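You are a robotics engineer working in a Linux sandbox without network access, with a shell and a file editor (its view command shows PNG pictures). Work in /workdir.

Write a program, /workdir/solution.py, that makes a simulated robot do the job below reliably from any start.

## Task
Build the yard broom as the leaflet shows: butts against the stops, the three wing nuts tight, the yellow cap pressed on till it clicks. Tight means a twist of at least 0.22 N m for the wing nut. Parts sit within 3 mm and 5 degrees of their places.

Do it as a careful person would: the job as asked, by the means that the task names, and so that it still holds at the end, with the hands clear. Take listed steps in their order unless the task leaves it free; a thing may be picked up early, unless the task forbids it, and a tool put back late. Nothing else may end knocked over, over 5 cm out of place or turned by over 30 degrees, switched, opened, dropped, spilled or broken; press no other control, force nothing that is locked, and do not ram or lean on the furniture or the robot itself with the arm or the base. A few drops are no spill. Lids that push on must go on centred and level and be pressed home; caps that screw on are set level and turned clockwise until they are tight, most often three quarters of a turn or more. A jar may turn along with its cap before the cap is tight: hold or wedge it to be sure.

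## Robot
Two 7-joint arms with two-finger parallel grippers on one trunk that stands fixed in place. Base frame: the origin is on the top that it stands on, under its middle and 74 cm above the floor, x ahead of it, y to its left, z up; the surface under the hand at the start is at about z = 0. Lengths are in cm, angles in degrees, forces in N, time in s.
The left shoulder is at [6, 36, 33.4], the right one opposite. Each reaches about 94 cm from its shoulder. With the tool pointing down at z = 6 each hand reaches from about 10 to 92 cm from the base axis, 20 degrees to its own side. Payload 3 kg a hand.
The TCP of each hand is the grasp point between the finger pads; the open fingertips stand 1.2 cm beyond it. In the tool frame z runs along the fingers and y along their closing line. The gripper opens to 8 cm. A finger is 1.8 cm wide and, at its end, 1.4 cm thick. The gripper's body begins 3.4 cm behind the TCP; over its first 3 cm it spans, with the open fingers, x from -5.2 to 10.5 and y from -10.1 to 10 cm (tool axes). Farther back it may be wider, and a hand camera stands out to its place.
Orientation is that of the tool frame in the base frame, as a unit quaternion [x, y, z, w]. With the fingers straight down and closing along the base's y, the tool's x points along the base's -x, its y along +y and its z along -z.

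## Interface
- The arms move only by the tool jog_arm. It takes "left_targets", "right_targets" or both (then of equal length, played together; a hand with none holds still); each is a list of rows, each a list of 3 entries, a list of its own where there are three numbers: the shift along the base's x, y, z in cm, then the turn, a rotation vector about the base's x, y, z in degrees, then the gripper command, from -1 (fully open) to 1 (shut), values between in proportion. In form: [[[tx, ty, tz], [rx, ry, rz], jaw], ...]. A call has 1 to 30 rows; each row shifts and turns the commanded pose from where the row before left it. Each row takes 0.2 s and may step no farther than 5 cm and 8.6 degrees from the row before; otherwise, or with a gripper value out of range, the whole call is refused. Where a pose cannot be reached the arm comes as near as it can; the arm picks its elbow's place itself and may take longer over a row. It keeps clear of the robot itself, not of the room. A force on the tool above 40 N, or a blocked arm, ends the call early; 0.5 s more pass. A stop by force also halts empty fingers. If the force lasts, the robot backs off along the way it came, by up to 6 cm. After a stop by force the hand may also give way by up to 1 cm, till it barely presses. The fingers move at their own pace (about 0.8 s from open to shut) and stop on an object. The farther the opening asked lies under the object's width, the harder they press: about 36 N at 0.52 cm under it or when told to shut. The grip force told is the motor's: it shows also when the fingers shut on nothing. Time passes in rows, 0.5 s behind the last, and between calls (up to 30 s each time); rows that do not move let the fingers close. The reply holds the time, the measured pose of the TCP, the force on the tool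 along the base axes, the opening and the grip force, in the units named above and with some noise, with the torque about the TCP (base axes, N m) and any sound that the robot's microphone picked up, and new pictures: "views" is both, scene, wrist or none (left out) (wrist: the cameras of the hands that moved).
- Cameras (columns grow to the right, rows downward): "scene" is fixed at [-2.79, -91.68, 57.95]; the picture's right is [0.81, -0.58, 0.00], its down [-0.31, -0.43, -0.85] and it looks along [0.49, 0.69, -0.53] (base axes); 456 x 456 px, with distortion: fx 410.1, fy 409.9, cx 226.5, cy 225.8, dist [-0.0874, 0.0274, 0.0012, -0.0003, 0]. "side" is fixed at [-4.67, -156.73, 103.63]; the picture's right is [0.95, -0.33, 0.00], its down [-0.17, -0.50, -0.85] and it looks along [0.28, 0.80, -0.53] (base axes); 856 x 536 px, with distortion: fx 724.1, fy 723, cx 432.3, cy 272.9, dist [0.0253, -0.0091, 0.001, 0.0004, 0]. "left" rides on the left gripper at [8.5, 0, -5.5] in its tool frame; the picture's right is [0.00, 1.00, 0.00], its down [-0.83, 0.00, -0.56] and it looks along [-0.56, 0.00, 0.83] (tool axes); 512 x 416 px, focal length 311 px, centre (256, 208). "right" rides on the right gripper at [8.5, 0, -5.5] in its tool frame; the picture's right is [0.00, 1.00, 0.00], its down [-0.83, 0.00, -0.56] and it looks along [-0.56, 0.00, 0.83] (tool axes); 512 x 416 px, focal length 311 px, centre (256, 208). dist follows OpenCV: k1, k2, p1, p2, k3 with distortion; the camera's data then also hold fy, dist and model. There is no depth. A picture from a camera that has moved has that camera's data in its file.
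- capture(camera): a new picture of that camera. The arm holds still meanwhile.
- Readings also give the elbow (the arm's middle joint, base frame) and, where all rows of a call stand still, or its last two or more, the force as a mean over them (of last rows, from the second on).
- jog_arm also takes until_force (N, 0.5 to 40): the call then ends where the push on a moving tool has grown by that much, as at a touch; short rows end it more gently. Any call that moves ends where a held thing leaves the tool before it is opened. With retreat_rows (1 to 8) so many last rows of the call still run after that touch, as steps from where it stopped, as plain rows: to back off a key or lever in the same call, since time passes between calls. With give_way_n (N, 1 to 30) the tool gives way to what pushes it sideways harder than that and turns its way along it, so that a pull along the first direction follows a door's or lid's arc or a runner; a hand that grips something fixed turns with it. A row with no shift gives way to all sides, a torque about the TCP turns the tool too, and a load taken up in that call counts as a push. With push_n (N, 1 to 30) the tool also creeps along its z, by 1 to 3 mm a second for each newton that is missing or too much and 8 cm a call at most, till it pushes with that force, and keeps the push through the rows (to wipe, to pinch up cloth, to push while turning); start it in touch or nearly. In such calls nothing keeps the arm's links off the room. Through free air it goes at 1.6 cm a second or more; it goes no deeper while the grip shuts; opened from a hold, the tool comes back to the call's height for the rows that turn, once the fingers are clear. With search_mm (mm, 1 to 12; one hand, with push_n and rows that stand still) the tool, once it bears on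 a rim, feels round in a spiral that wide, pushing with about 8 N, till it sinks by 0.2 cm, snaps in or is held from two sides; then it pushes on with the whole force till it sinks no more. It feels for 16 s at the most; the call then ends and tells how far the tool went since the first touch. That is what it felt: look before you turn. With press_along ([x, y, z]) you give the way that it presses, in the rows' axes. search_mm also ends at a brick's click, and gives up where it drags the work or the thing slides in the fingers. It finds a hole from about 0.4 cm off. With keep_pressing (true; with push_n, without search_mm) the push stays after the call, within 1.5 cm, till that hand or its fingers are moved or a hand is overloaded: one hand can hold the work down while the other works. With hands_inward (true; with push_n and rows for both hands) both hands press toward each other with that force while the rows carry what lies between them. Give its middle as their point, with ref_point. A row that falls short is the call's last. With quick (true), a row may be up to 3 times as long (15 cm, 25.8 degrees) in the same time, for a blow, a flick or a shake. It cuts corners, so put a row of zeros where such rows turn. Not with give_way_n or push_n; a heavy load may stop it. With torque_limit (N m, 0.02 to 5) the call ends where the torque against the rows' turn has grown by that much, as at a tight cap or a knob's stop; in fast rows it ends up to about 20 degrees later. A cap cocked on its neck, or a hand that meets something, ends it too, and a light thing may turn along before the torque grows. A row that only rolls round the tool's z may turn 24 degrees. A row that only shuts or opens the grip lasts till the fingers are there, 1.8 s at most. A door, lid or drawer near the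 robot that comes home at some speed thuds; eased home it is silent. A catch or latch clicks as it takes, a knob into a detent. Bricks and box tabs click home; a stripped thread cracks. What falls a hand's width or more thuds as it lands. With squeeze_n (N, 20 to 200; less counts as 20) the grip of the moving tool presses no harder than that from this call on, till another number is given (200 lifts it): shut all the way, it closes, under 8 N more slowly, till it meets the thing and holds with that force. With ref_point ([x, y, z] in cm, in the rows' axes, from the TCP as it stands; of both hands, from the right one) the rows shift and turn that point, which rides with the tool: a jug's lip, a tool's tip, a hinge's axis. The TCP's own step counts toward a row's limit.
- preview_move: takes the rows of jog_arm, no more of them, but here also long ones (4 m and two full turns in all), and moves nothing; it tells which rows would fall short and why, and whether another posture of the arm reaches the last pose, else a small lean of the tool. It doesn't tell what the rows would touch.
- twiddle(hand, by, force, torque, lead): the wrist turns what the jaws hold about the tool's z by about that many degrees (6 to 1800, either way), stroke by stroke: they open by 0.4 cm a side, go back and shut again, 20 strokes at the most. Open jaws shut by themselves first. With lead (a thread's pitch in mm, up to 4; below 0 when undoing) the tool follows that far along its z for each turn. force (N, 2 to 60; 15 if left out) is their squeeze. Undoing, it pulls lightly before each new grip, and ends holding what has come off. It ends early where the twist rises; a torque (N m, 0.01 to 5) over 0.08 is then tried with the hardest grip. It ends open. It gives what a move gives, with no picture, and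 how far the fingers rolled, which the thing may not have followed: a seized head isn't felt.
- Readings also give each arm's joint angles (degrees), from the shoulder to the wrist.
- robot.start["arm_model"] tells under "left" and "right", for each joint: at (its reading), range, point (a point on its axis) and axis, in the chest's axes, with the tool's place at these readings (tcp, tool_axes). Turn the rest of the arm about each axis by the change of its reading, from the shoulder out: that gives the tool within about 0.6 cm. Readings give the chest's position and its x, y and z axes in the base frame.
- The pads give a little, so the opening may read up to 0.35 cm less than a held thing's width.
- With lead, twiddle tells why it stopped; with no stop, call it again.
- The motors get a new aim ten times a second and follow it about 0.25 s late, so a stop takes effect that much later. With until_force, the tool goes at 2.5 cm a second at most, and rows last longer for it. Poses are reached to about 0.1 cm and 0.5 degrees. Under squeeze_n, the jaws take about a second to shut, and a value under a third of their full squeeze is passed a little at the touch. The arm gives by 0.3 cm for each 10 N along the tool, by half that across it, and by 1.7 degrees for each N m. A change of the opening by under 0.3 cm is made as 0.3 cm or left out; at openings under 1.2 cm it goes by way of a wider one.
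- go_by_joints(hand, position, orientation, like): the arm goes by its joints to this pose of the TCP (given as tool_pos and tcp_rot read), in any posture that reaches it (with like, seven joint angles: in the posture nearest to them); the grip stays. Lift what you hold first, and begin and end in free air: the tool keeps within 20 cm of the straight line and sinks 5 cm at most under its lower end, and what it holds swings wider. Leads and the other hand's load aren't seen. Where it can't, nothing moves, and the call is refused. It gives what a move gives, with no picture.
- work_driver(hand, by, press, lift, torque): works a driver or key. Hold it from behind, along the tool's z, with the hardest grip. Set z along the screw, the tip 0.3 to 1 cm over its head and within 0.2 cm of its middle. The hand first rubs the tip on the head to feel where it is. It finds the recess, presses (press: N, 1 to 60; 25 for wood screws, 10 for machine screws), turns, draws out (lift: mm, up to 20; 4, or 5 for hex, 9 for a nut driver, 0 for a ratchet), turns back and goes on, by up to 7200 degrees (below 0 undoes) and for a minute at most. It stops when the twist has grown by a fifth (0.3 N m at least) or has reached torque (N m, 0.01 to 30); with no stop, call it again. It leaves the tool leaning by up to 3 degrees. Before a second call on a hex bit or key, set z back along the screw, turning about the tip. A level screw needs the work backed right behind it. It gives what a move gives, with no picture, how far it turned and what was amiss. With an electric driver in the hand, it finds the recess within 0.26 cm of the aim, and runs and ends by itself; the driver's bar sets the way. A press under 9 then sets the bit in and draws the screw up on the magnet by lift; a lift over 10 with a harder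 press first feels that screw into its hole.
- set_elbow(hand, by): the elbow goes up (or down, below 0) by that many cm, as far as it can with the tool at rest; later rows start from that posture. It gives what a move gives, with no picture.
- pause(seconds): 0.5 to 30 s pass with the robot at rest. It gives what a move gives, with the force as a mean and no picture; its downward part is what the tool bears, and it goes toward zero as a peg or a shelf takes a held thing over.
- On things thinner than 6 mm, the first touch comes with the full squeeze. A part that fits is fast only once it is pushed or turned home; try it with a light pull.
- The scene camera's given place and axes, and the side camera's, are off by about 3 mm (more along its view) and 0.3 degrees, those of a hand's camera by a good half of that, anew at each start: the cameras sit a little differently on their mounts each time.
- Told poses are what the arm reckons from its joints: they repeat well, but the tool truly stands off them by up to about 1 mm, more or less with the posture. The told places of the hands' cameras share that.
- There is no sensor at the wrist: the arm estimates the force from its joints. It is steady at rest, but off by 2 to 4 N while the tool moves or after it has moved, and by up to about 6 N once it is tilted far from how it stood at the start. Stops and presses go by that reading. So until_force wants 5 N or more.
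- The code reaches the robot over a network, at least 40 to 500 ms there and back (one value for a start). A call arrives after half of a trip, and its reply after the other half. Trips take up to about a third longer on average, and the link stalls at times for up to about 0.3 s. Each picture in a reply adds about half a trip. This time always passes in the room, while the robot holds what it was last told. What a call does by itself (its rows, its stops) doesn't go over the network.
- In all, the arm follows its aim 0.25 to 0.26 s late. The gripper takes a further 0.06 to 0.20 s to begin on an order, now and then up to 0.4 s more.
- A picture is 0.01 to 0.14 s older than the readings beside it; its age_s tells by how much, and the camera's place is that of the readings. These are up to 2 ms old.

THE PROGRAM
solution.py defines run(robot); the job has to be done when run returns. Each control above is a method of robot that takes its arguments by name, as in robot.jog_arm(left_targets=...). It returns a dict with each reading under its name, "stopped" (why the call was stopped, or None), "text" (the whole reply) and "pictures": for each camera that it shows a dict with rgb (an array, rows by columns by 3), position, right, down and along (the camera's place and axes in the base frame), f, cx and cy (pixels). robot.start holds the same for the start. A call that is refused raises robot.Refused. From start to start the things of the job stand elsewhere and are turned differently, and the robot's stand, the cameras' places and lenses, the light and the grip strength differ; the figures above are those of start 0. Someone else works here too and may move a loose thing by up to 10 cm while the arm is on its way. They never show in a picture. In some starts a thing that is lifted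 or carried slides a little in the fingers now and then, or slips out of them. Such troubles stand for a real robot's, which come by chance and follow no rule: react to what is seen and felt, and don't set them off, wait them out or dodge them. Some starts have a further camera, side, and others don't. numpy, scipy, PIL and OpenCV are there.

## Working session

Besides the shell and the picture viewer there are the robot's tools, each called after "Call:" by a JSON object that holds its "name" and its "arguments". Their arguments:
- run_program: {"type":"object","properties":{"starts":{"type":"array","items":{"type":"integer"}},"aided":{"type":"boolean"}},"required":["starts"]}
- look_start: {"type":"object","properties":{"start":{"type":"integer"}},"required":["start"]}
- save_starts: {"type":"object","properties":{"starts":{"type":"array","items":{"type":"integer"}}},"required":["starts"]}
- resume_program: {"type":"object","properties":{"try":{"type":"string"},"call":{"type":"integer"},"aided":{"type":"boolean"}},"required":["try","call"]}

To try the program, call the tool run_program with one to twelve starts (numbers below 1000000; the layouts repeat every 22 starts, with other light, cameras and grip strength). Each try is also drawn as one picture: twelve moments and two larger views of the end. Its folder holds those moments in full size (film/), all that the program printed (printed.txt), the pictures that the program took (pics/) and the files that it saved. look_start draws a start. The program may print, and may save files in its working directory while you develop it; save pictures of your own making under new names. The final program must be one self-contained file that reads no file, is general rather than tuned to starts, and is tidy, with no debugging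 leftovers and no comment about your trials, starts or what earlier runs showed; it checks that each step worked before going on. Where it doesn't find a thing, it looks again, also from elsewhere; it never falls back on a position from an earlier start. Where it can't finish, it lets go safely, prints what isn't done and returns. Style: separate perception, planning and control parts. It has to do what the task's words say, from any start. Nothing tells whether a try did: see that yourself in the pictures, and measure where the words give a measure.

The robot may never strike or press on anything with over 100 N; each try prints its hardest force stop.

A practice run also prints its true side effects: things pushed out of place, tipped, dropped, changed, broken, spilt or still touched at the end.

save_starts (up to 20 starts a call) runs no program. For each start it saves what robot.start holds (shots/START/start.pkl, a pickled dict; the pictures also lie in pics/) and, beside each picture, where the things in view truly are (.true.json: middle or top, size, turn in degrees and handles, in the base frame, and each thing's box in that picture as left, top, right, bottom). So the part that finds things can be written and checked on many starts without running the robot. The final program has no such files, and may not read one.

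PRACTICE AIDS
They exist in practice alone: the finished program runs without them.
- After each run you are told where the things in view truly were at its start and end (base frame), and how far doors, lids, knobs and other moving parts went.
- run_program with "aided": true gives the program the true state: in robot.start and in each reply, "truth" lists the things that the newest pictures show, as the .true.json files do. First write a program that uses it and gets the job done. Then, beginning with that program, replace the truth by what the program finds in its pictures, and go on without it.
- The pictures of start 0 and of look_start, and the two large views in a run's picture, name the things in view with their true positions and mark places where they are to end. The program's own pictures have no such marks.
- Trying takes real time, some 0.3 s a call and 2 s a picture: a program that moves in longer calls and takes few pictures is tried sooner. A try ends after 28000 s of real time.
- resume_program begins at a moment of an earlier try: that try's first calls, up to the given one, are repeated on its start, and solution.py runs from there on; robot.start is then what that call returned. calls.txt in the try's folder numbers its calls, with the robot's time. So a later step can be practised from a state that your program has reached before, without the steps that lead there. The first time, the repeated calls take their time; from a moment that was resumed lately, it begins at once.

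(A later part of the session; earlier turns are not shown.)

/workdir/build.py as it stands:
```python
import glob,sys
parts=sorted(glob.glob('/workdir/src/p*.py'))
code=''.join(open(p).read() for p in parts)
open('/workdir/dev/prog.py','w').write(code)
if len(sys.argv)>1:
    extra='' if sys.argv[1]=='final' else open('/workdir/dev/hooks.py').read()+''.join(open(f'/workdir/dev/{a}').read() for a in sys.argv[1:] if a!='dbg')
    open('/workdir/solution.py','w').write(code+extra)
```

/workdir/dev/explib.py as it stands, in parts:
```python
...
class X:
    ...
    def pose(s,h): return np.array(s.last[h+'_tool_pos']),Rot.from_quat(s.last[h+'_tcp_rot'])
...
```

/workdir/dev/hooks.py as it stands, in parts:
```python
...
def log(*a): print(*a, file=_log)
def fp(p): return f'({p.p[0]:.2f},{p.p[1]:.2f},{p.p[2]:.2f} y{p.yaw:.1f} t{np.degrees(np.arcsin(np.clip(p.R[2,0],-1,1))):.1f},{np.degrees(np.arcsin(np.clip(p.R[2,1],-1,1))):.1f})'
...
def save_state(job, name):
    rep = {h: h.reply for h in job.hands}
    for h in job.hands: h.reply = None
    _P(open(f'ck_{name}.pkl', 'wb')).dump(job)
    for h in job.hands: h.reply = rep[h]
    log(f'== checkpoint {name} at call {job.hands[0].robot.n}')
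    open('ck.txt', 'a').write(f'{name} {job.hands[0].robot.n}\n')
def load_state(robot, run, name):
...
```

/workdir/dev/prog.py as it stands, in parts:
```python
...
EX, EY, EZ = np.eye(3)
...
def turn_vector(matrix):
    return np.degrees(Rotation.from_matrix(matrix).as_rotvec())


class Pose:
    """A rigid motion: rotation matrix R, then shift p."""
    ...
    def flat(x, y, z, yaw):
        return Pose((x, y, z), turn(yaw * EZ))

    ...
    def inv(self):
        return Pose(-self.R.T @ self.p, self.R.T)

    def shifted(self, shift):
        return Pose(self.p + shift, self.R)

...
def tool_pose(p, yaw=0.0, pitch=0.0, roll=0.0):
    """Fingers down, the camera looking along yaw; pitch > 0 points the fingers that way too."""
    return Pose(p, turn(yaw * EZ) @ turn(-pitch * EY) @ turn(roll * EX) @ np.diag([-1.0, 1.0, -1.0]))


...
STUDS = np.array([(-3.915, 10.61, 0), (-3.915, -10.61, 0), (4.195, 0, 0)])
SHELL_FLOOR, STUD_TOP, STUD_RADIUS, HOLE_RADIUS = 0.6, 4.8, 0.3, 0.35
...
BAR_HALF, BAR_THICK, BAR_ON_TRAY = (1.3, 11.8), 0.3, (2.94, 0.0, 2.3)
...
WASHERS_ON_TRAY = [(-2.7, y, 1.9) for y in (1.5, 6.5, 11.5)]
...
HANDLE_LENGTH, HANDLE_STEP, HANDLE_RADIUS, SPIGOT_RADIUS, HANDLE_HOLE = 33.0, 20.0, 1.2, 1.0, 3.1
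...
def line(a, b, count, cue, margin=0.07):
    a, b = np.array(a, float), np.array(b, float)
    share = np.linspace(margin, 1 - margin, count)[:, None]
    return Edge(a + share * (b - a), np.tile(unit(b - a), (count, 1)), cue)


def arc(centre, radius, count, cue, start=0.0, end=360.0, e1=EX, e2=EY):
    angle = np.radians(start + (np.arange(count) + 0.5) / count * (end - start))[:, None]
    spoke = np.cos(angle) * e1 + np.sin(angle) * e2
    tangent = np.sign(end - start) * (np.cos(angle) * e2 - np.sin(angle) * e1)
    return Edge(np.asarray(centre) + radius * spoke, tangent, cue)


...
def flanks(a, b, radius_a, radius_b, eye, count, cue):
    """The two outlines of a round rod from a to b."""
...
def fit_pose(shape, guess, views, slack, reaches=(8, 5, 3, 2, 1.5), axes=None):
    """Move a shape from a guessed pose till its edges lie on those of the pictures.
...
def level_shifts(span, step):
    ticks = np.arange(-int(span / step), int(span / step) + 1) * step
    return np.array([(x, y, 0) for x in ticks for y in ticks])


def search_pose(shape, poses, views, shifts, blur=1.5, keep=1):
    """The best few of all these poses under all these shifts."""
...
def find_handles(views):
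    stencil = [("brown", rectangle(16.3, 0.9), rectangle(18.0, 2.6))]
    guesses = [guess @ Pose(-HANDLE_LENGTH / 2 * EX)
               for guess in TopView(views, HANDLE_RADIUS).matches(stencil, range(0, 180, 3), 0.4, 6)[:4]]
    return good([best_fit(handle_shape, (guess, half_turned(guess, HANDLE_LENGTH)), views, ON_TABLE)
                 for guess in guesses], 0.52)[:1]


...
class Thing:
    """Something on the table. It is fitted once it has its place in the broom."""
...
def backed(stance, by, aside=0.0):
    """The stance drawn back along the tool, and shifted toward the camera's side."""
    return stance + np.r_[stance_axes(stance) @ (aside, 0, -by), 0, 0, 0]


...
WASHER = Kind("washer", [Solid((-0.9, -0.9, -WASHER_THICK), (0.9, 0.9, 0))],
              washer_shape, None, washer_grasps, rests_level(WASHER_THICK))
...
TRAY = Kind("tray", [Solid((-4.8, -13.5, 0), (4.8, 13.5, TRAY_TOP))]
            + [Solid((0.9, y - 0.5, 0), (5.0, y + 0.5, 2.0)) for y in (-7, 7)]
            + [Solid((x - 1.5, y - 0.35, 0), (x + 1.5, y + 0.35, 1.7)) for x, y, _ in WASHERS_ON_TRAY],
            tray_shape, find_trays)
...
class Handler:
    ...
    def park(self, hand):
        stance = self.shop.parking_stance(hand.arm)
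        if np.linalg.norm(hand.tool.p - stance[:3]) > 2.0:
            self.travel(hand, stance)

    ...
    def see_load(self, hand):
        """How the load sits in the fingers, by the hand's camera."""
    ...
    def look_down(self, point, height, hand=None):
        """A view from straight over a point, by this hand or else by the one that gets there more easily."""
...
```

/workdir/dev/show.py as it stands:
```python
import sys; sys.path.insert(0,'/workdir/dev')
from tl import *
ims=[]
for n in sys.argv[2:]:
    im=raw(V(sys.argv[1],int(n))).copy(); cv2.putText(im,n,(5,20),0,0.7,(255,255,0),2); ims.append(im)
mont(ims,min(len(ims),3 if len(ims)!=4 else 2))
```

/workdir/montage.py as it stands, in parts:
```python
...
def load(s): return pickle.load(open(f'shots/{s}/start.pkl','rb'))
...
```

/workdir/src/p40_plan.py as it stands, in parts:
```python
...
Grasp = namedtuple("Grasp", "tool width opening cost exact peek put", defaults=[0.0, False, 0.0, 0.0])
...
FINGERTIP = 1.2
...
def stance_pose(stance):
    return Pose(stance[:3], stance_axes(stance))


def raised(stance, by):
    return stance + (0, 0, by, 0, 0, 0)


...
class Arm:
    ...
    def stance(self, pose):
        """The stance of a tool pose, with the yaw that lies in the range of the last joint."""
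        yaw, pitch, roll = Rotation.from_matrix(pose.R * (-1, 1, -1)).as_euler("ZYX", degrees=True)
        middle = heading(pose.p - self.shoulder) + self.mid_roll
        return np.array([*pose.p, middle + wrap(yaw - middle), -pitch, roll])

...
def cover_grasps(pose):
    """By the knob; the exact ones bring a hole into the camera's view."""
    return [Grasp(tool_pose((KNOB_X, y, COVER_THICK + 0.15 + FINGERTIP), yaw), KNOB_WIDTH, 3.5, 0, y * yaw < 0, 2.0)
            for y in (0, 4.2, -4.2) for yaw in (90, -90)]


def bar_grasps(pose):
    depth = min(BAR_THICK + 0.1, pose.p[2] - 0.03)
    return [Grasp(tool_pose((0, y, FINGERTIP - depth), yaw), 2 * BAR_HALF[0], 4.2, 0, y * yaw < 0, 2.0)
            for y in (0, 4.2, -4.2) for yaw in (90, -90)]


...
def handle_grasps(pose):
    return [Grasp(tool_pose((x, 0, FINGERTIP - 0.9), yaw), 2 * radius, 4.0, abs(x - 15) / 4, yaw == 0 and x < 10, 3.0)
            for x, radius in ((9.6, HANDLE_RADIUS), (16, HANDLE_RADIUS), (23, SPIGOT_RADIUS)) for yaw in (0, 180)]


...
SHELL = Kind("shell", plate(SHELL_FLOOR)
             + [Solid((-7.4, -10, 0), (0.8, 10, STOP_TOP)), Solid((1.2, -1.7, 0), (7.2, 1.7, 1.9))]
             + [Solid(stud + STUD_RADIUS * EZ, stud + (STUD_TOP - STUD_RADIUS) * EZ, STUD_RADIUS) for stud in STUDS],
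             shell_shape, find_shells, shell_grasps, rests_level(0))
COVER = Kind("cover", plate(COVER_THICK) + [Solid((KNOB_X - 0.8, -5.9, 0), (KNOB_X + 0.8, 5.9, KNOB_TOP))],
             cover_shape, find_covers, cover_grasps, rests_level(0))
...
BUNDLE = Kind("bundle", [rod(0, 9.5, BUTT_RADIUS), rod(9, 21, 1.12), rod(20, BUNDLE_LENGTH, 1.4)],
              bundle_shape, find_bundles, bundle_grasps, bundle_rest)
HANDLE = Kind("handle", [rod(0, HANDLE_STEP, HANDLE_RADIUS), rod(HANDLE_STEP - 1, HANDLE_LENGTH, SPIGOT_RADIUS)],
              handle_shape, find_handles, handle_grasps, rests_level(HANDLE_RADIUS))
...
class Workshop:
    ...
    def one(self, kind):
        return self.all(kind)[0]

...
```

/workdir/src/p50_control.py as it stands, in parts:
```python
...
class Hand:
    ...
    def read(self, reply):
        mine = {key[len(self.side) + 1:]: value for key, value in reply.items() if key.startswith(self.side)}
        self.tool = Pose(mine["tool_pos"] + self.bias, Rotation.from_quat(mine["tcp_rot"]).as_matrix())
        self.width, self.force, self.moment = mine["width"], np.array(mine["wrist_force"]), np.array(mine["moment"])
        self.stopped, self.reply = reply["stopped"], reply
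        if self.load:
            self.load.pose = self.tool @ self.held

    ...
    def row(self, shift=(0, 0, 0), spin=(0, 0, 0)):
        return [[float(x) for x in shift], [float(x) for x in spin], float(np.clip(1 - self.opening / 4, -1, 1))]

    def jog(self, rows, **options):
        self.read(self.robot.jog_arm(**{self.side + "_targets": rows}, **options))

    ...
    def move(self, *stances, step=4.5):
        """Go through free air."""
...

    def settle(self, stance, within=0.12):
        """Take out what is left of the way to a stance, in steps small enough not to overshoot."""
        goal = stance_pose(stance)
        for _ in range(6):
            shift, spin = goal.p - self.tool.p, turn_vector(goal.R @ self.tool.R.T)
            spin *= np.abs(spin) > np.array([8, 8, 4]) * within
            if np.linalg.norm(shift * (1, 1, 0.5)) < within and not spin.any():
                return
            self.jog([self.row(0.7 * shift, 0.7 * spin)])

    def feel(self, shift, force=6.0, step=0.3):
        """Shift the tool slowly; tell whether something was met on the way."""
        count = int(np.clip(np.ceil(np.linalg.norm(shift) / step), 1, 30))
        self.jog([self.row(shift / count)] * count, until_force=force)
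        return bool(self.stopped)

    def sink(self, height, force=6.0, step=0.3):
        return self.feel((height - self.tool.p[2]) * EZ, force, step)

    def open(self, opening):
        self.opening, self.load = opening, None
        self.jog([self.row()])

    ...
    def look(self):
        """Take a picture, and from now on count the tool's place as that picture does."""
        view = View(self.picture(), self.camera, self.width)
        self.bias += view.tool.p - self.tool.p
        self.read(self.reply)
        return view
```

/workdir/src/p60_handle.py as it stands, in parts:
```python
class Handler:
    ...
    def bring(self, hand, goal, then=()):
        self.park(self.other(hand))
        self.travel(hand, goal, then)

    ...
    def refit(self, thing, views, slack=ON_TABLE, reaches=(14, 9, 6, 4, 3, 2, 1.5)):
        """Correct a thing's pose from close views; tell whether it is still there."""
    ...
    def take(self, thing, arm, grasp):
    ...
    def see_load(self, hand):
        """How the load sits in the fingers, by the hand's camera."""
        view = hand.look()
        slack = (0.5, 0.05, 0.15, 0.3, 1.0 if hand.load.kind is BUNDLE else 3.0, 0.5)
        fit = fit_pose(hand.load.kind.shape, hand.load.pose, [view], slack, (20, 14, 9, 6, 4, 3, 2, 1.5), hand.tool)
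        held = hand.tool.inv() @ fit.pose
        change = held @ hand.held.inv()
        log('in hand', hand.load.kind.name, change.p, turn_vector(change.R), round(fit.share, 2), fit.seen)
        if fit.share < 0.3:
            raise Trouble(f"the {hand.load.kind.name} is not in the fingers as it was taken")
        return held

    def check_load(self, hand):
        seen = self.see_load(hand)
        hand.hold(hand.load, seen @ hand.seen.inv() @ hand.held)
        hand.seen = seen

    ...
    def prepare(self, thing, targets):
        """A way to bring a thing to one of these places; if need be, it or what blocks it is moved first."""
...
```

View /workdir/tmp/m.png

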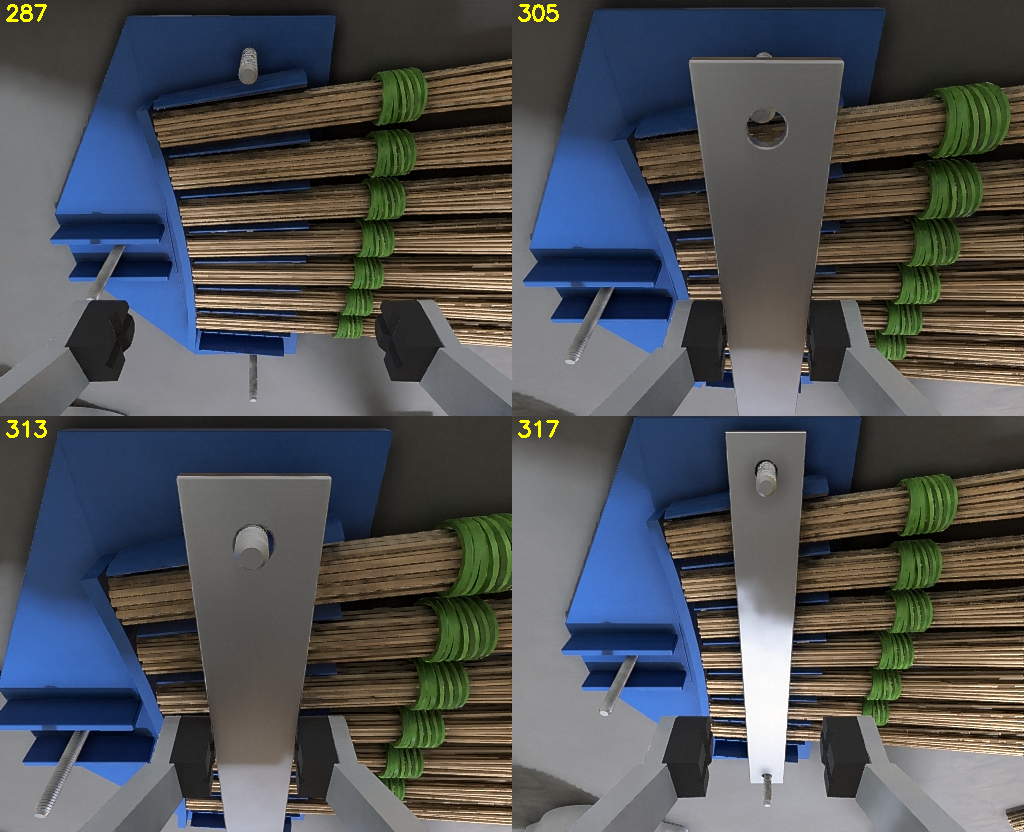

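```bash
cd /workdir && python3 - <<'E'
p='src/p50_control.py'; s=open(p).read()
old=s[s.index('    def settle('):s.index('    def feel(')]
s=s.replace(old,'''    def settle(self, stance, within=0.12, points=((0, 0, 0),)):
        """Bring these points of the tool right over their places at a stance.

        The joints stick in small steps, so the tool is lifted a little and comes down anew till it is there.
        """
        goal = stance_pose(stance)
        for attempt in range(16):
            if np.linalg.norm((goal(points) - self.tool(points)) * (1, 1, 0.3), axis=1).max() < within + 0.003 * attempt:
                return
            self.jog([self.row(goal.p - self.tool.p + 0.8 * EZ, turn_vector(goal.R @ self.tool.R.T)), self.row()]
                     + [self.row(-drop * EZ) for drop in (0.4, 0.25, 0.15)])

''')
open(p,'w').write(s)
p='src/p40_plan.py'; s=open(p).read()
s=s.replace('''    depth = min(BAR_THICK + 0.1, pose.p[2] - 0.03)
    return [Grasp(tool_pose((0, y, FINGERTIP - depth), yaw), 2 * BAR_HALF[0], 4.2, 0, y * yaw < 0, 2.0)
            for y in (0, 4.2, -4.2) for yaw in (90, -90)]''','''    depth = min(BAR_THICK + 0.4, pose.p[2] - 0.03)
    return [Grasp(tool_pose((0, y, FINGERTIP - depth), yaw), 2 * BAR_HALF[0], 4.2, 0, y * yaw < 0, 2.0)
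            for y in (0, 2.9, -2.9) for yaw in (90, -90)]''')
s=s.replace('''            for y in (0, 4.2, -4.2) for yaw in (90, -90)]


def bar_grasps''','''            for y in (0, 2.9, -2.9) for yaw in (90, -90)]


def bar_grasps''')
s=s.replace("yaw == 0 and x < 10, 3.0)","yaw == 0 and x < 12, 3.0)").replace("((9.6, HANDLE_RADIUS), (16,","((10.8, HANDLE_RADIUS), (16,")
open(p,'w').write(s)
p='src/p60_handle.py'; s=open(p).read()
s=s.replace("slack = (0.5, 0.05, 0.15, 0.3, 1.0 if hand.load.kind is BUNDLE else 3.0, 0.5)","slack = (0.5, 0.05, 0.15, {HANDLE: 8, COVER: 2}.get(hand.load.kind, 0.3), 1.0 if hand.load.kind is BUNDLE else 3.0, 0.5)")
s=s.replace("slack = (0.5, 0.05, 0.15, {HANDLE: 8, COVER: 2}.get(hand.load.kind, 0.3),","slack = (0.5, 0.05, 0.15, {'handle': 8, 'cover': 2}.get(hand.load.kind.name, 0.3),")
open(p,'w').write(s)
E
cat > dev/e4.py <<'E'
def thread(job,thing,seats,rise,studs,past=1.0):
    w=job.shop; sh=w.one(SHELL)
    way=job.prepare(thing,[sh.pose@s for s in seats]); hand=job.hand(way.arm); seat=sh.pose.inv()@way.target
    log('way',way.arm.side,way.arm.stance(thing.pose@way.grasp.tool),way.arm.stance(way.target@way.grasp.tool))
    hand.opening=8.0
    goal=way.arm.stance(way.target@way.grasp.tool)
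    job.bring(hand,raised(goal,rise+4)); job.refit(sh,[hand.look()])
    job.take(thing,way.arm,way.grasp)
    at=lambda h: hand.arm.stance((sh.pose@seat).shifted(h*EZ)@hand.held.inv())
    job.bring(hand,at(rise+2.0)); job.check_load(hand)
    hand.move(at(rise+0.5)); job.check_load(hand); log('aim',at(rise+0.35))
    hand.settle(at(rise+0.35),0.045,hand.held(seat.inv()(studs+STUD_TOP*EZ-rise*EZ)))
    log('met',hand.sink(at(rise-past)[2],6,0.15))
    job.check_load(hand)
    return hand,seat,at
def run(robot):
    job=load_state(robot,'016_start2','bar'); w=job.shop; sh=w.one(SHELL)
    try:
        for t,seat,rise,studs in ((w.one(HANDLE),Pose((STUDS[2,0]-HANDLE_HOLE,0,1.8)),4.2,STUDS[2:]),(w.one(COVER),Pose((0,0,3.0)),1.8,STUDS)):
            hand,seat,at=thread(job,t,[seat],rise,studs)
            log('met',hand.sink(at(0.0)[2],6,0.2)); log('z',t.pose.p[2])
            hand.open(hand.width+1.0); t.pose=sh.pose@seat; t.fitted=True
            hand.move(raised(hand.stance,6)); v=hand.look(); job.refit(t,[v],(0.3,0.3,0.3,1,1,1)); job.refit(sh,[v])
            save_state(job,t.kind.name)
    except Exception: traceback.print_exc(file=_log); traceback.print_exc()
E
python3 build.py e4.py
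```

```text
(no output)
```

Call:
{"name": "resume_program", "arguments": {"try": "016_start2", "call": 318}}

```text
start 2: the program ran to its end; ended at 492 s after 50 calls; force stops 0; side effects: yb upper is still touched; picture: runs/018_start2/film.png
truly, at the start (base frame, cm): grooved broom shell middle [31.6, 27.9, 2.4], turned -100.0 degrees; broom bundle middle [15.1, -12.5, 1.2], turned -68.0 degrees; broom bundle middle [26.8, -21.0, 1.2], turned -90.0 degrees; broom bundle middle [31.6, -21.0, 1.2], turned -90.0 degrees; broom bundle middle [36.4, -21.0, 1.2], turned -90.0 degrees; broom bundle middle [41.2, -21.0, 1.2], turned -90.0 degrees; broom bundle middle [46.0, -21.0, 1.2], turned -90.0 degrees; broom bundle middle [50.7, -21.6, 1.2], turned -91.0 degrees; broom bundle middle [60.5, -16.3, 1.2], turned -85.0 degrees; broom handle middle [28.5, 13.3, 1.2], turned 179.0 degrees; handle grip middle [69.3, -12.2, 5.5], turned 17.0 degrees; clamp bar middle [55.8, 28.2, 2.2], turned 2.0 degrees; broom head cover middle [62.8, 56.3, 1.1], turned 98.0 degrees; washer middle [49.8, 39.6, 1.8], turned 92.0 degrees; washer middle [50.0, 34.6, 1.8], turned 92.0 degrees; washer middle [50.1, 29.6, 1.8], turned 92.0 degrees
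truly, at the end (base frame, cm): grooved broom shell middle [35.2, 21.5, 2.4], turned 91.0 degrees; broom bundle middle [23.2, -21.8, 1.3], turned -47.0 degrees; broom bundle middle [34.0, 3.6, 1.5], turned -80.0 degrees; broom bundle middle [36.9, 3.7, 1.5], turned -77.0 degrees; broom bundle middle [39.8, 3.8, 1.5], turned -31.0 degrees; broom bundle middle [42.6, 4.1, 1.5], turned -23.0 degrees; broom bundle middle [45.5, 4.5, 1.5], turned -157.0 degrees; broom bundle middle [31.2, 3.7, 1.5], turned -39.0 degrees; broom bundle middle [28.5, 3.8, 1.5], turned -24.0 degrees; broom handle middle [34.8, 39.1, 1.4], turned -89.0 degrees; handle grip middle [74.0, -21.0, 5.5], turned 17.0 degrees; clamp bar middle [35.2, 17.6, 2.6], turned -89.0 degrees; broom head cover middle [62.8, 56.5, 1.1], turned 98.0 degrees; washer middle [49.8, 39.6, 1.8], turned 92.0 degrees; washer middle [50.0, 34.6, 1.8], turned 92.0 degrees; washer middle [50.1, 29.6, 1.8], turned 92.0 degrees
Traceback (most recent call last):
  File "solution.py", line 1569, in run
    hand,seat,at=thread(job,t,[seat],rise,studs)
                 ~~~~~~^^^^^^^^^^^^^^^^^^^^^^^^^
  File "solution.py", line 1557, in thread
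    job.take(thing,way.arm,way.grasp)
    ~~~~~~~~^^^^^^^^^^^^^^^^^^^^^^^^^
  File "solution.py", line 1413, in take
    raise Trouble(f"the fingers missed the {thing.kind.name}")
<run_path>.Trouble: the fingers missed the cover
```

```bash
cd /workdir && cat runs/018_start2/log.txt | cut -c1-170; ls runs/018_start2 | tr '\n' ' '
```

```text
stow handle left [29.54 60.26  1.5  29.91 -0.    0.  ] [57.72 -4.3   1.58 69.91 -0.    0.  ] (49.82,-25.91,1.28 y69.9 t0.0,0.0)
  #320 414.1 L30 [29.5  60.22  8.57] [30.1  0.4 -0.3] F[-1.8  0.8  0.2] Mz-0.05 w4.05 e4   
  #321 414.9 L1 [29.5  60.2   8.56] [30.   0.4 -0.3] F[-1.6  1.   0.2] Mz-0.05 w4.05 e4 {'views': 'wrist'}  
refit handle (9.60,48.79,1.20 y29.9 t0.0,0.0) -> (9.43,48.67,1.20 y30.1 t0.0,0.0) 0.82 72
  #322 416.5 L2 [29.23 60.19  4.45] [30.  -0.2  0.3] F[-3.   0.3 -1.1] Mz-0.02 w4.05 e8   
  #323 418.3 L6 [29.18 60.16  1.46] [30.  -0.2  0.3] F[-1.5  0.8  0.4] Mz0.12 w4.05 e10 {'until_force': 8.0}  
  #324 419.4 L1 [29.18 60.15  1.47] [30.  -0.2  0.3] F[-1.2  0.4  0.4] Mz0.13 w1.86 e10   
width 1.86 expected 2.0
  #325 421.0 L3 [29.27 60.17  8.49] [30.3 -0.1  0. ] F[-0.9  0.9 -2.9] Mz-0.06 w1.86 e2   
  #327 426.4 L23 [57.68 -4.48  8.52] [69.6  0.3  0.1] F[-1.2  0.9 -0.3] Mz0.03 w1.89 e-15   
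  #328 427.1 L1 [57.67 -4.47  8.49] [70.   0.1 -0.3] F[-1.2  0.8 -0.6] Mz0.02 w1.89 e-15 {'views': 'wrist'}  
in hand handle [-0.    0.01  0.1 ] [-1.07 -3.49  0.23] 0.92 26
  #329 428.1 L2 [57.62 -4.36  3.15] [70.1 -3.6 -0.8] F[ 0.4  0.7 -1. ] Mz-0.02 w1.89 e-15   
  #330 429.9 L6 [57.55 -4.4   1.7 ] [69.9 -3.6 -0.8] F[-0.4  0.  -0.3] Mz0.16 w1.89 e-15 {'until_force': 6.0}  
  #331 430.8 L1 [57.55 -4.41  1.7 ] [69.9 -3.6 -0.8] F[-0.3  0.1  0.6] Mz0.16 w4.0 e-15   
  #332 431.8 L2 [57.57 -3.87  8.64] [69.9 -3.6 -0.8] F[-2.   1.1 -0.5] Mz0.02 w4.0 e-14   
  #333 432.5 L1 [57.6  -3.88  8.62] [69.9 -3.6 -0.8] F[-2.   1.3  0.1] Mz0.0 w4.0 e-14 {'views': 'wrist'}  
refit handle (49.69,-25.87,1.20 y69.7 t0.0,0.0) -> (49.81,-25.50,1.20 y70.2 t0.0,0.0) 0.81 74
way right [ 53.47 -15.33   1.5   70.23  -0.     0.  ] [35.09 33.43  2.13 91.06 -0.    0.  ]
  #335 436.8 L18 [30.4  56.53 42.09] [40.3  0.1 -0. ] F[ 0.1  0.8 -0.4] Mz-0.1 w4.0 e-4   
  #337 442.3 R23 [35.2  33.4  10.32] [91.   0.2 -0. ] F[ 0.2 -0.4  2. ] Mz0.09 w7.99 e2   
  #338 443.0 R1 [35.19 33.43 10.37] [91.   0.2 -0.1] F[ 0.7 -1.   1.9] Mz0.0 w7.99 e2 {'views': 'wrist'}  
refit shell (35.31,21.54,0.03 y91.1 t0.0,0.0) -> (35.20,21.42,0.04 y91.1 t0.0,0.0) 0.85 67
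  #340 446.9 R14 [ 52.41 -18.1    8.55] [70.2 -0.1  0.2] F[1.8 0.  1.5] Mz0.02 w4.0 e5   
  #341 447.7 R1 [ 52.41 -18.06   8.54] [70.2 -0.1  0.2] F[1.8 0.1 1.6] Mz0.01 w4.0 e5 {'views': 'wrist'}  
refit handle (49.81,-25.50,1.20 y70.2 t0.0,0.0) -> (49.62,-25.58,1.20 y69.9 t0.0,0.0) 0.58 140
  #342 448.7 R2 [ 53.39 -15.42   4.58] [69.8 -0.1  0.2] F[0.  0.8 1.2] Mz-0.02 w4.0 e6   
  #343 450.6 R7 [ 53.38 -15.4    1.54] [69.8 -0.1  0.2] F[ 1.9 -1.4  2.7] Mz-0.1 w4.0 e6 {'until_force': 8.0}  
  #344 451.6 R1 [ 53.37 -15.41   1.52] [69.8  0.1 -0.2] F[ 2.6 -0.7  2.7] Mz-0.12 w2.32 e6   
width 2.32 expected 2.4
  #345 452.7 R3 [ 53.23 -15.43   8.57] [69.8 -0.3  0.2] F[ 0.2 -1.2  0.4] Mz-0.01 w2.32 e5   
  #347 456.8 R17 [35.   33.34  8.42] [91.3  0.1 -0.1] F[ 0.7 -0.1  0.1] Mz-0.03 w2.32 e2   
  #348 457.5 R1 [35.   33.33  8.38] [91.3  0.1 -0.1] F[ 1.  -0.3  0.5] Mz-0.03 w2.32 e2 {'views': 'wrist'}  
in hand handle [0.03 0.03 0.08] [4.7  0.94 0.08] 0.8 56
  #349 458.4 R1 [35.   33.45  6.92] [91.3  1.2  4.7] F[ 0.3  0.5 -0.1] Mz-0.07 w2.32 e2   
  #350 459.2 R1 [35.   33.45  6.94] [91.3  1.2  4.7] F[0.2 0.5 0.2] Mz-0.07 w2.32 e2 {'views': 'wrist'}  
in hand handle [-0.   -0.    0.05] [0.27 0.23 0.02] 0.79 58
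aim [35.01 33.36  6.79 91.11  1.17  4.97]
  #351 460.8 R5 [35.   33.37  6.8 ] [90.9  0.9  5.1] F[-0.8  1.1  0.4] Mz-0.07 w2.32 e2   
  #352 463.2 R9 [35.   33.36  5.39] [90.9  0.9  5.1] F[ 0.4 -0.5  0.9] Mz-0.04 w2.32 e2 {'until_force': 6}  
met False
  #353 463.9 R1 [35.   33.37  5.42] [90.9  0.9  5.1] F[ 0.3 -0.5  0.8] Mz-0.04 w2.32 e2 {'views': 'wrist'}  
in hand handle [ 0.01 -0.01  0.03] [-0.4   0.36 -0.  ] 0.71 58
  #354 467.7 R16 [34.95 33.39  2.4 ] [90.9  0.9  5.1] F[ 1.2 -0.1  1.1] Mz0.02 w2.32 e2 {'until_force': 6}  
met False
z 2.0436013934852464
  #355 468.7 R1 [34.96 33.39  2.41] [90.9  0.9  5.1] F[ 1.2 -0.2  2. ] Mz0.02 w3.32 e2   
  #356 469.6 R2 [34.99 33.32  8.36] [90.9  0.9  5.1] F[0.6 0.5 0.5] Mz-0.02 w3.32 e2   
  #357 470.4 R1 [35.01 33.35  8.38] [90.9  0.9  5.1] F[0.4 0.1 0.9] Mz-0.01 w3.32 e2 {'views': 'wrist'}  
refit handle (35.18,22.52,1.84 y91.1 t0.0,0.0) -> (35.05,22.59,1.63 y90.9 t-0.3,0.0) 0.69 134
refit shell (35.20,21.42,0.04 y91.1 t0.0,0.0) -> (35.19,21.43,0.04 y91.0 t0.0,0.0) 0.8 66
== checkpoint handle at call 357
way left [  66.46   53.27    1.95 -171.49   -0.      0.  ] [  38.16   17.73    4.99 -179.04   -0.      0.  ]
  #359 475.7 R23 [ 26.64 -60.48  41.94] [-49.7  -0.1  -0. ] F[ 0.7  1.7 -0.1] Mz-0.07 w3.32 e-25   
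  #361 482.7 L30 [37.99 17.6  10.73] [-179.3    0.2    0.2] F[ 0.3  1.2 -0.1] Mz0.02 w7.99 e-0   
  #362 483.4 L1 [37.99 17.6  10.74] [-179.2    0.2    0.2] F[ 0.3  1.1 -0.1] Mz0.02 w7.99 e-0 {'views': 'wrist'}  
refit shell (35.19,21.43,0.04 y91.0 t0.0,0.0) -> (35.33,21.56,0.03 y91.1 t0.0,0.0) 0.7 231
  #364 486.9 L12 [68.31 53.57  8.92] [-171.7    0.1   -0.1] F[0.4 1.3 0.6] Mz0.06 w3.46 e-2   
  #365 487.7 L1 [68.31 53.55  8.93] [-171.7    0.1   -0.2] F[0.4 1.3 0.8] Mz0.04 w3.46 e-2 {'views': 'wrist'}  
refit cover (63.04,56.55,-0.00 y98.5 t0.0,0.0) -> (62.94,56.46,-0.00 y98.3 t0.0,0.0) 0.97 121
  #366 488.7 L2 [66.28 53.08  5.06] [-171.7   -0.1    0. ] F[ 0.1  0.3 -0.3] Mz-0.05 w3.46 e-2   
  #367 490.6 L7 [66.24 53.13  1.93] [-171.7   -0.2    0.2] F[-0.6 -0.6  0.4] Mz-0.02 w3.46 e-2 {'until_force': 8.0}  
  #368 491.6 L1 [66.24 53.13  1.94] [-171.7   -0.2    0.1] F[-0.7 -0.6  0.9] Mz0.0 w1.97 e-2   
width 1.97 expected 1.6
Traceback (most recent call last):
  File "solution.py", line 1569, in run
    hand,seat,at=thread(job,t,[seat],rise,studs)
                 ~~~~~~^^^^^^^^^^^^^^^^^^^^^^^^^
  File "solution.py", line 1557, in thread
    job.take(thing,way.arm,way.grasp)
    ~~~~~~~~^^^^^^^^^^^^^^^^^^^^^^^^^
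  File "solution.py", line 1413, in take
    raise Trouble(f"the fingers missed the {thing.kind.name}")
<run_path>.Trouble: the fingers missed the cover
calls.txt ck.txt ck_handle.pkl film film.png log.txt pics printed.txt solution.py v0321.pkl v0328.pkl v0333.pkl v0338.pkl v0341.pkl v0348.pkl v0350.pkl v0353.pkl v0357.pkl v0362.pkl v0365.pkl 
```

```bash
cd /workdir && sed -i 's/^COVER_THICK, KNOB_X, KNOB_WIDTH, KNOB_TOP = .*/COVER_THICK, KNOB_X, KNOB_WIDTH, KNOB_TOP = 0.6, -3.915, 2.0, 2.2/' src/p10_shapes.py && sed -i 's/KNOB_WIDTH, 3.5, 0, y \* yaw/KNOB_WIDTH, 3.8, 0, y * yaw/; s/Solid((KNOB_X - 0.8, -5.9, 0), (KNOB_X + 0.8, 5.9, KNOB_TOP))/Solid((KNOB_X - 1, -5.9, 0), (KNOB_X + 1, 5.9, KNOB_TOP))/' src/p40_plan.py && python3 - <<'E'
s=open('/workdir/dev/e4.py').read()
s=s.replace("'016_start2','bar'","'018_start2','handle'").replace("((w.one(HANDLE),Pose((STUDS[2,0]-HANDLE_HOLE,0,1.8)),4.2,STUDS[2:]),(w.one(COVER),Pose((0,0,3.0)),1.8,STUDS))","((w.one(COVER),Pose((0,0,2.7)),2.1,STUDS),)")
open('/workdir/dev/e4.py','w').write(s)
E
python3 build.py e4.py
```

```text
(no output)
```

Call:
{"name": "resume_program", "arguments": {"try": "018_start2", "call": 357}}

```text
start 2: the program ran to its end; ended at 509 s after 28 calls; force stops 0; side effects: none; picture: runs/019_start2/film.png
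truly, at the start (base frame, cm): grooved broom shell middle [31.6, 27.9, 2.4], turned -100.0 degrees; broom bundle middle [15.1, -12.5, 1.2], turned -68.0 degrees; broom bundle middle [26.8, -21.0, 1.2], turned -90.0 degrees; broom bundle middle [31.6, -21.0, 1.2], turned -90.0 degrees; broom bundle middle [36.4, -21.0, 1.2], turned -90.0 degrees; broom bundle middle [41.2, -21.0, 1.2], turned -90.0 degrees; broom bundle middle [46.0, -21.0, 1.2], turned -90.0 degrees; broom bundle middle [50.7, -21.6, 1.2], turned -91.0 degrees; broom bundle middle [60.5, -16.3, 1.2], turned -85.0 degrees; broom handle middle [28.5, 13.3, 1.2], turned 179.0 degrees; handle grip middle [69.3, -12.2, 5.5], turned 17.0 degrees; clamp bar middle [55.8, 28.2, 2.2], turned 2.0 degrees; broom head cover middle [62.8, 56.3, 1.1], turned 98.0 degrees; washer middle [49.8, 39.6, 1.8], turned 92.0 degrees; washer middle [50.0, 34.6, 1.8], turned 92.0 degrees; washer middle [50.1, 29.6, 1.8], turned 92.0 degrees
truly, at the end (base frame, cm): grooved broom shell middle [35.2, 21.5, 2.4], turned 91.0 degrees; broom bundle middle [23.2, -21.8, 1.3], turned -47.0 degrees; broom bundle middle [34.0, 3.6, 1.5], turned -124.0 degrees; broom bundle middle [36.9, 3.6, 1.5], turned -110.0 degrees; broom bundle middle [39.8, 3.8, 1.5], turned -56.0 degrees; broom bundle middle [42.6, 4.1, 1.5], turned -20.0 degrees; broom bundle middle [45.3, 4.4, 1.5], turned -11.0 degrees; broom bundle middle [31.2, 3.7, 1.5], turned -122.0 degrees; broom bundle middle [28.4, 3.8, 1.5], turned -60.0 degrees; broom handle middle [54.9, -3.1, 1.2], turned -4.0 degrees; handle grip middle [74.0, -21.0, 5.5], turned 17.0 degrees; clamp bar middle [35.2, 17.6, 2.6], turned -89.0 degrees; broom head cover middle [35.2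, 21.5, 3.6], turned 91.0 degrees; washer middle [49.8, 39.6, 1.8], turned 92.0 degrees; washer middle [50.0, 34.6, 1.8], turned 92.0 degrees; washer middle [50.1, 29.6, 1.8], turned 92.0 degrees
```

```bash
cd /workdir && cat runs/019_start2/log.txt | cut -c1-170; ls runs/019_start2 | tr '\n' ' '
```

```text
way left [60.75 52.25  1.95  8.51 -0.    0.  ] [32.36 17.47  4.69  0.96 -0.    0.  ]
  #359 472.0 R20 [ 26.45 -60.48  42.04] [-49.9   0.2  -0.2] F[1.2 1.4 1.7] Mz-0.19 w3.29 e-18   
  #361 476.0 L15 [32.28 17.42 10.79] [0.9 0.2 0.2] F[-2.2  1.3  0. ] Mz0.11 w7.99 e-7   
  #362 476.8 L1 [32.29 17.42 10.79] [0.9 0.2 0.2] F[-2.   1.1  0.1] Mz0.1 w7.99 e-7 {'views': 'wrist'}  
refit shell (35.19,21.43,0.04 y91.0 t0.0,0.0) -> (35.36,21.57,0.04 y90.8 t0.0,0.0) 0.79 231
  #364 480.4 L12 [58.62 51.91  8.99] [ 8.5 -0.1  0. ] F[ 0.3 -0.5 -0.5] Mz-0.05 w3.81 e8   
  #365 481.1 L1 [58.62 51.92  8.98] [ 8.5 -0.1  0. ] F[ 0.1 -0.5 -0.5] Mz-0.06 w3.81 e8 {'views': 'wrist'}  
refit cover (63.04,56.55,-0.00 y98.5 t0.0,0.0) -> (62.94,56.52,0.01 y98.3 t0.0,0.0) 0.95 134
  #366 482.3 L2 [60.59 52.11  5.01] [ 8.5 -0.1  0. ] F[-0.6  0.4  0. ] Mz0.04 w3.81 e9   
  #367 484.2 L7 [60.56 52.12  1.89] [ 8.5 -0.1  0. ] F[-1.4  0.5 -0.9] Mz0.18 w3.81 e9 {'until_force': 8.0}  
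  #368 485.4 L1 [60.56 52.11  1.89] [ 8.5 -0.1  0. ] F[-1.3  0.3 -0.9] Mz0.23 w1.97 e9   
width 1.97 expected 2.0
  #369 486.7 L3 [60.5  52.08  8.91] [ 8.  -0.2 -0.1] F[ 0.2  2.2 -0.9] Mz0.07 w1.97 e8   
  #371 490.3 L15 [32.45 17.58  8.83] [ 1.   0.3 -0.1] F[ 0.2  1.9 -1.5] Mz-0.07 w1.97 e-3   
  #372 491.1 L1 [32.48 17.61  8.83] [ 1.   0.3 -0.1] F[ 0.3  2.  -1.5] Mz-0.04 w1.97 e-3 {'views': 'wrist'}  
in hand cover [ 0.06  0.02 -0.03] [-0.2   0.07  0.17] 0.87 45
  #373 492.2 L1 [32.37 17.43  7.22] [ 0.8  0.2 -0.2] F[-0.3  0.4 -2.4] Mz0.07 w1.97 e5   
  #374 493.0 L1 [32.45 17.49  7.19] [ 0.8  0.1 -0.1] F[-0.8  0.1 -1.7] Mz0.01 w1.97 e5 {'views': 'wrist'}  
in hand cover [ 0.01 -0.02  0.02] [-0.   -0.27 -0.05] 0.87 45
aim [32.6  17.61  7.07  0.93 -0.2  -0.2 ]
  #375 494.6 L5 [32.5  17.63  7.08] [ 0.8 -0.3 -0.3] F[ 0.3  1.4 -1.7] Mz0.06 w1.97 e5   
  #376 496.1 L5 [32.49 17.53  7.06] [ 0.8 -0.1 -0.2] F[-0.8  0.2 -1.7] Mz-0.08 w1.97 e5   
  #377 497.7 L5 [32.48 17.56  7.05] [ 1.1 -0.3  0. ] F[-0.8 -0.5 -2.1] Mz-0.04 w1.97 e5   
  #378 499.2 L5 [32.54 17.56  7.08] [ 1.1  0.2 -0.2] F[-0.3 -0.2 -2. ] Mz0.32 w1.97 e5   
  #379 500.8 L5 [32.5  17.56  7.05] [ 0.7 -0.5 -0.2] F[-0.4  0.3 -1.8] Mz0.08 w1.97 e4   
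  #380 503.1 L9 [32.47 17.53  5.69] [ 0.7 -0.5 -0.2] F[-0.9 -0.1 -3.2] Mz0.12 w1.97 e6 {'until_force': 6}  
met False
  #381 503.9 L1 [32.49 17.54  5.7 ] [ 0.7 -0.5 -0.2] F[-0.8  0.  -3.2] Mz0.13 w1.97 e6 {'views': 'wrist'}  
in hand cover [-0.   -0.01 -0.  ] [-0.34  0.43  0.1 ] 0.77 44
  #382 505.8 L6 [32.5  17.53  4.64] [ 0.8 -0.3 -0.1] F[-0.5  0.  -2.3] Mz0.01 w1.97 e7 {'until_force': 6}  
met False
z 2.7703372320685524
  #383 506.7 L1 [32.51 17.52  4.64] [ 0.7 -0.5 -0.2] F[ 0.2 -0.3 -0.4] Mz0.01 w3.0 e7   
  #384 508.5 L2 [32.45 17.54 10.53] [ 0.8 -0.5 -0.3] F[-1.6  2.  -1.7] Mz-0.07 w2.97 e-2   
  #385 509.2 L1 [32.48 17.54 10.57] [ 0.7 -0.3 -0.2] F[-1.2  1.5 -1.1] Mz-0.07 w2.97 e-2 {'views': 'wrist'}  
refit cover (35.36,21.57,2.74 y90.8 t0.0,0.0) -> (35.36,21.44,2.51 y90.7 t-3.4,-0.4) 0.77 108
refit shell (35.36,21.57,0.04 y90.8 t0.0,0.0) -> (35.34,21.56,0.05 y90.8 t0.0,0.0) 0.27 203
== checkpoint cover at call 385
calls.txt ck.txt ck_cover.pkl film film.png log.txt pics printed.txt solution.py v0362.pkl v0365.pkl v0372.pkl v0374.pkl v0381.pkl v0385.pkl 
```

```bash
cd /workdir && python3 dev/show.py 019 362 374 381 385; ls runs/019_start2/film
```

```text
00_405s.png
01_405s.png
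02_427s.png
03_427s.png
04_451s.png
05_451s.png
06_476s.png
07_476s.png
08_503s.png
09_503s.png
10_509s.png
11_509s.png
```

View /workdir/tmp/m.png

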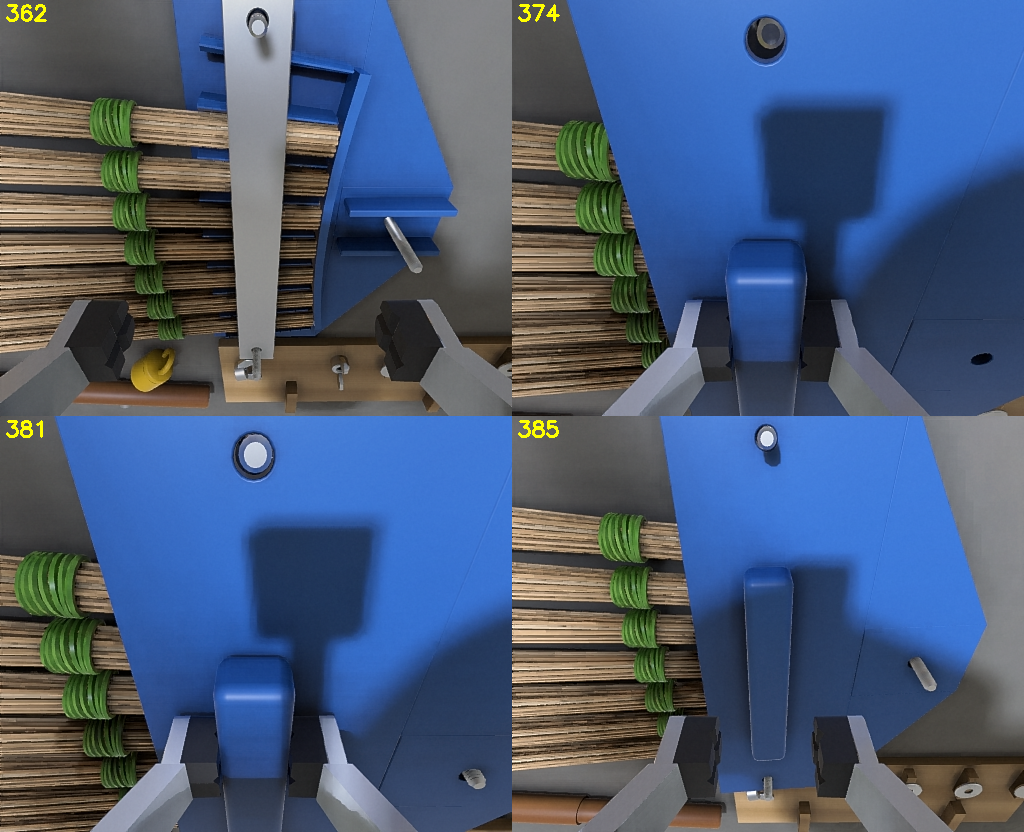

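```bash
cd /workdir
cat > dev/e6.py <<'E'
def stud_shape(eye):
    return flanks(-0.9*EZ,-0.1*EZ,STUD_RADIUS,STUD_RADIUS,eye,5,"any")+[arc((0,0,0),0.2,16,"any")]
def over(job,hand,stud,yaw):
    """stud top from straight above"""
    sh=job.shop.one(SHELL); top=sh.pose(stud+STUD_TOP*EZ)
    goal=np.r_[top,yaw,0,0]; job.bring(hand,backed(goal,3.0,7.0)); v=hand.look()
    g,=search_pose(stud_shape,[Pose(top)],[v],level_shifts(0.4,0.04))
    f=fit_pose(stud_shape,g,[v],(0.3,0.3,0.01,0,0,0),(3,2,1.5)); log('stud',top,f.pose.p,f.share); return f.pose.p
def run(robot):
    job=load_state(robot,'018_start2','handle'); w=job.shop; sh=w.one(SHELL)
    try:
        h=w.one(HANDLE); h.fitted=False; h.pose=Pose.flat(50,-18,1.2,70)
        job.park(job.hands[1])
        v=job.look_down(np.array([54,-6.,0]),36,job.hands[1]); P=find_handles([v]); log([fp(p) for p in P]); h.pose=P[0]
        for t,seat,rise,studs in ((w.one(HANDLE),Pose((STUDS[2,0]-HANDLE_HOLE,0,1.65)),4.35,STUDS[2:]),(w.one(COVER),Pose((0,0,2.8)),2.0,STUDS)):
            hand,seat,at=thread(job,t,[seat],rise,studs)
            log('met',hand.sink(at(0.0)[2],6,0.2)); log('z',t.pose.p[2])
            hand.open(hand.width+1.0); t.pose=sh.pose@seat; t.fitted=True
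            hand.move(raised(hand.stance,6)); v=hand.look(); job.refit(t,[v],(0.3,0.3,0.3,1,1,1))
        save_state(job,'cover')
        tray=w.one(TRAY); W=[Thing(WASHER,tray.pose@Pose(p)) for p in WASHERS_ON_TRAY]; w.parts+=W
        for wa,stud in list(zip(W,STUDS))[:3]:
            way=job.prepare(wa,[sh.pose@Pose.flat(*stud[:2],3.7,y) for y in range(0,360,30)]); hand=job.hand(way.arm)
            yaw=way.arm.stance(way.target@way.grasp.tool)[3]; top=over(job,hand,stud,yaw)
            job.take(wa,way.arm,way.grasp._replace(peek=6.0))
            at=lambda h: hand.arm.stance(Pose(top+(h+0.2)*EZ,way.target.R)@hand.held.inv())
            job.bring(hand,at(2.0)); keep=hand.held; job.see_load(hand)
            hand.move(at(0.3)); hand.settle(at(0.25),0.04,[hand.held.p]); log('met',hand.sink(at(-0.9)[2],6,0.15)); hand.look()
            hand.open(3.0); wa.pose=Pose(top-1.2*EZ); wa.fitted=True; hand.move(raised(hand.stance,3)); hand.look()
        save_state(job,'washers')
    except Exception: traceback.print_exc(file=_log); traceback.print_exc()
E
python3 build.py e4.py e6.py
```

```text
(no output)
```

Call:
{"name": "resume_program", "arguments": {"try": "018_start2", "call": 357}}

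```text
start 2: the program ran to its end; ended at 583 s after 75 calls; force stops 0; side effects: none; picture: runs/020_start2/film.png
truly, at the start (base frame, cm): grooved broom shell middle [31.6, 27.9, 2.4], turned -100.0 degrees; broom bundle middle [15.1, -12.5, 1.2], turned -68.0 degrees; broom bundle middle [26.8, -21.0, 1.2], turned -90.0 degrees; broom bundle middle [31.6, -21.0, 1.2], turned -90.0 degrees; broom bundle middle [36.4, -21.0, 1.2], turned -90.0 degrees; broom bundle middle [41.2, -21.0, 1.2], turned -90.0 degrees; broom bundle middle [46.0, -21.0, 1.2], turned -90.0 degrees; broom bundle middle [50.7, -21.6, 1.2], turned -91.0 degrees; broom bundle middle [60.5, -16.3, 1.2], turned -85.0 degrees; broom handle middle [28.5, 13.3, 1.2], turned 179.0 degrees; handle grip middle [69.3, -12.2, 5.5], turned 17.0 degrees; clamp bar middle [55.8, 28.2, 2.2], turned 2.0 degrees; broom head cover middle [62.8, 56.3, 1.1], turned 98.0 degrees; washer middle [49.8, 39.6, 1.8], turned 92.0 degrees; washer middle [50.0, 34.6, 1.8], turned 92.0 degrees; washer middle [50.1, 29.6, 1.8], turned 92.0 degrees
truly, at the end (base frame, cm): grooved broom shell middle [35.2, 21.5, 2.4], turned 91.0 degrees; broom bundle middle [23.2, -21.8, 1.3], turned -47.0 degrees; broom bundle middle [34.0, 3.6, 1.5], turned -45.0 degrees; broom bundle middle [36.9, 3.7, 1.5], turned -135.0 degrees; broom bundle middle [39.8, 3.8, 1.5], turned -137.0 degrees; broom bundle middle [42.6, 4.1, 1.5], turned -122.0 degrees; broom bundle middle [45.3, 4.5, 1.5], turned -77.0 degrees; broom bundle middle [31.2, 3.7, 1.5], turned -19.0 degrees; broom bundle middle [28.4, 3.9, 1.5], turned -8.0 degrees; broom handle middle [34.9, 39.1, 1.4], turned 91.0 degrees; handle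 grip middle [74.0, -21.0, 5.5], turned 17.0 degrees; clamp bar middle [35.2, 17.6, 2.6], turned -89.0 degrees; broom head cover middle [35.1, 21.4, 3.9], turned 91.0 degrees; washer middle [49.8, 39.6, 1.8], turned 92.0 degrees; washer middle [50.0, 34.6, 1.8], turned 92.0 degrees; washer middle [62.0, 11.8, 0.1], turned 92.0 degrees
Traceback (most recent call last):
  File "solution.py", line 1599, in run
    job.take(wa,way.arm,way.grasp._replace(peek=6.0))
    ~~~~~~~~^^^^^^^^^^^^^^^^^^^^^^^^^^^^^^^^^^^^^^^^^
  File "solution.py", line 1403, in take
    raise Trouble(f"the {thing.kind.name} is not where it was")
<run_path>.Trouble: the washer is not where it was
```

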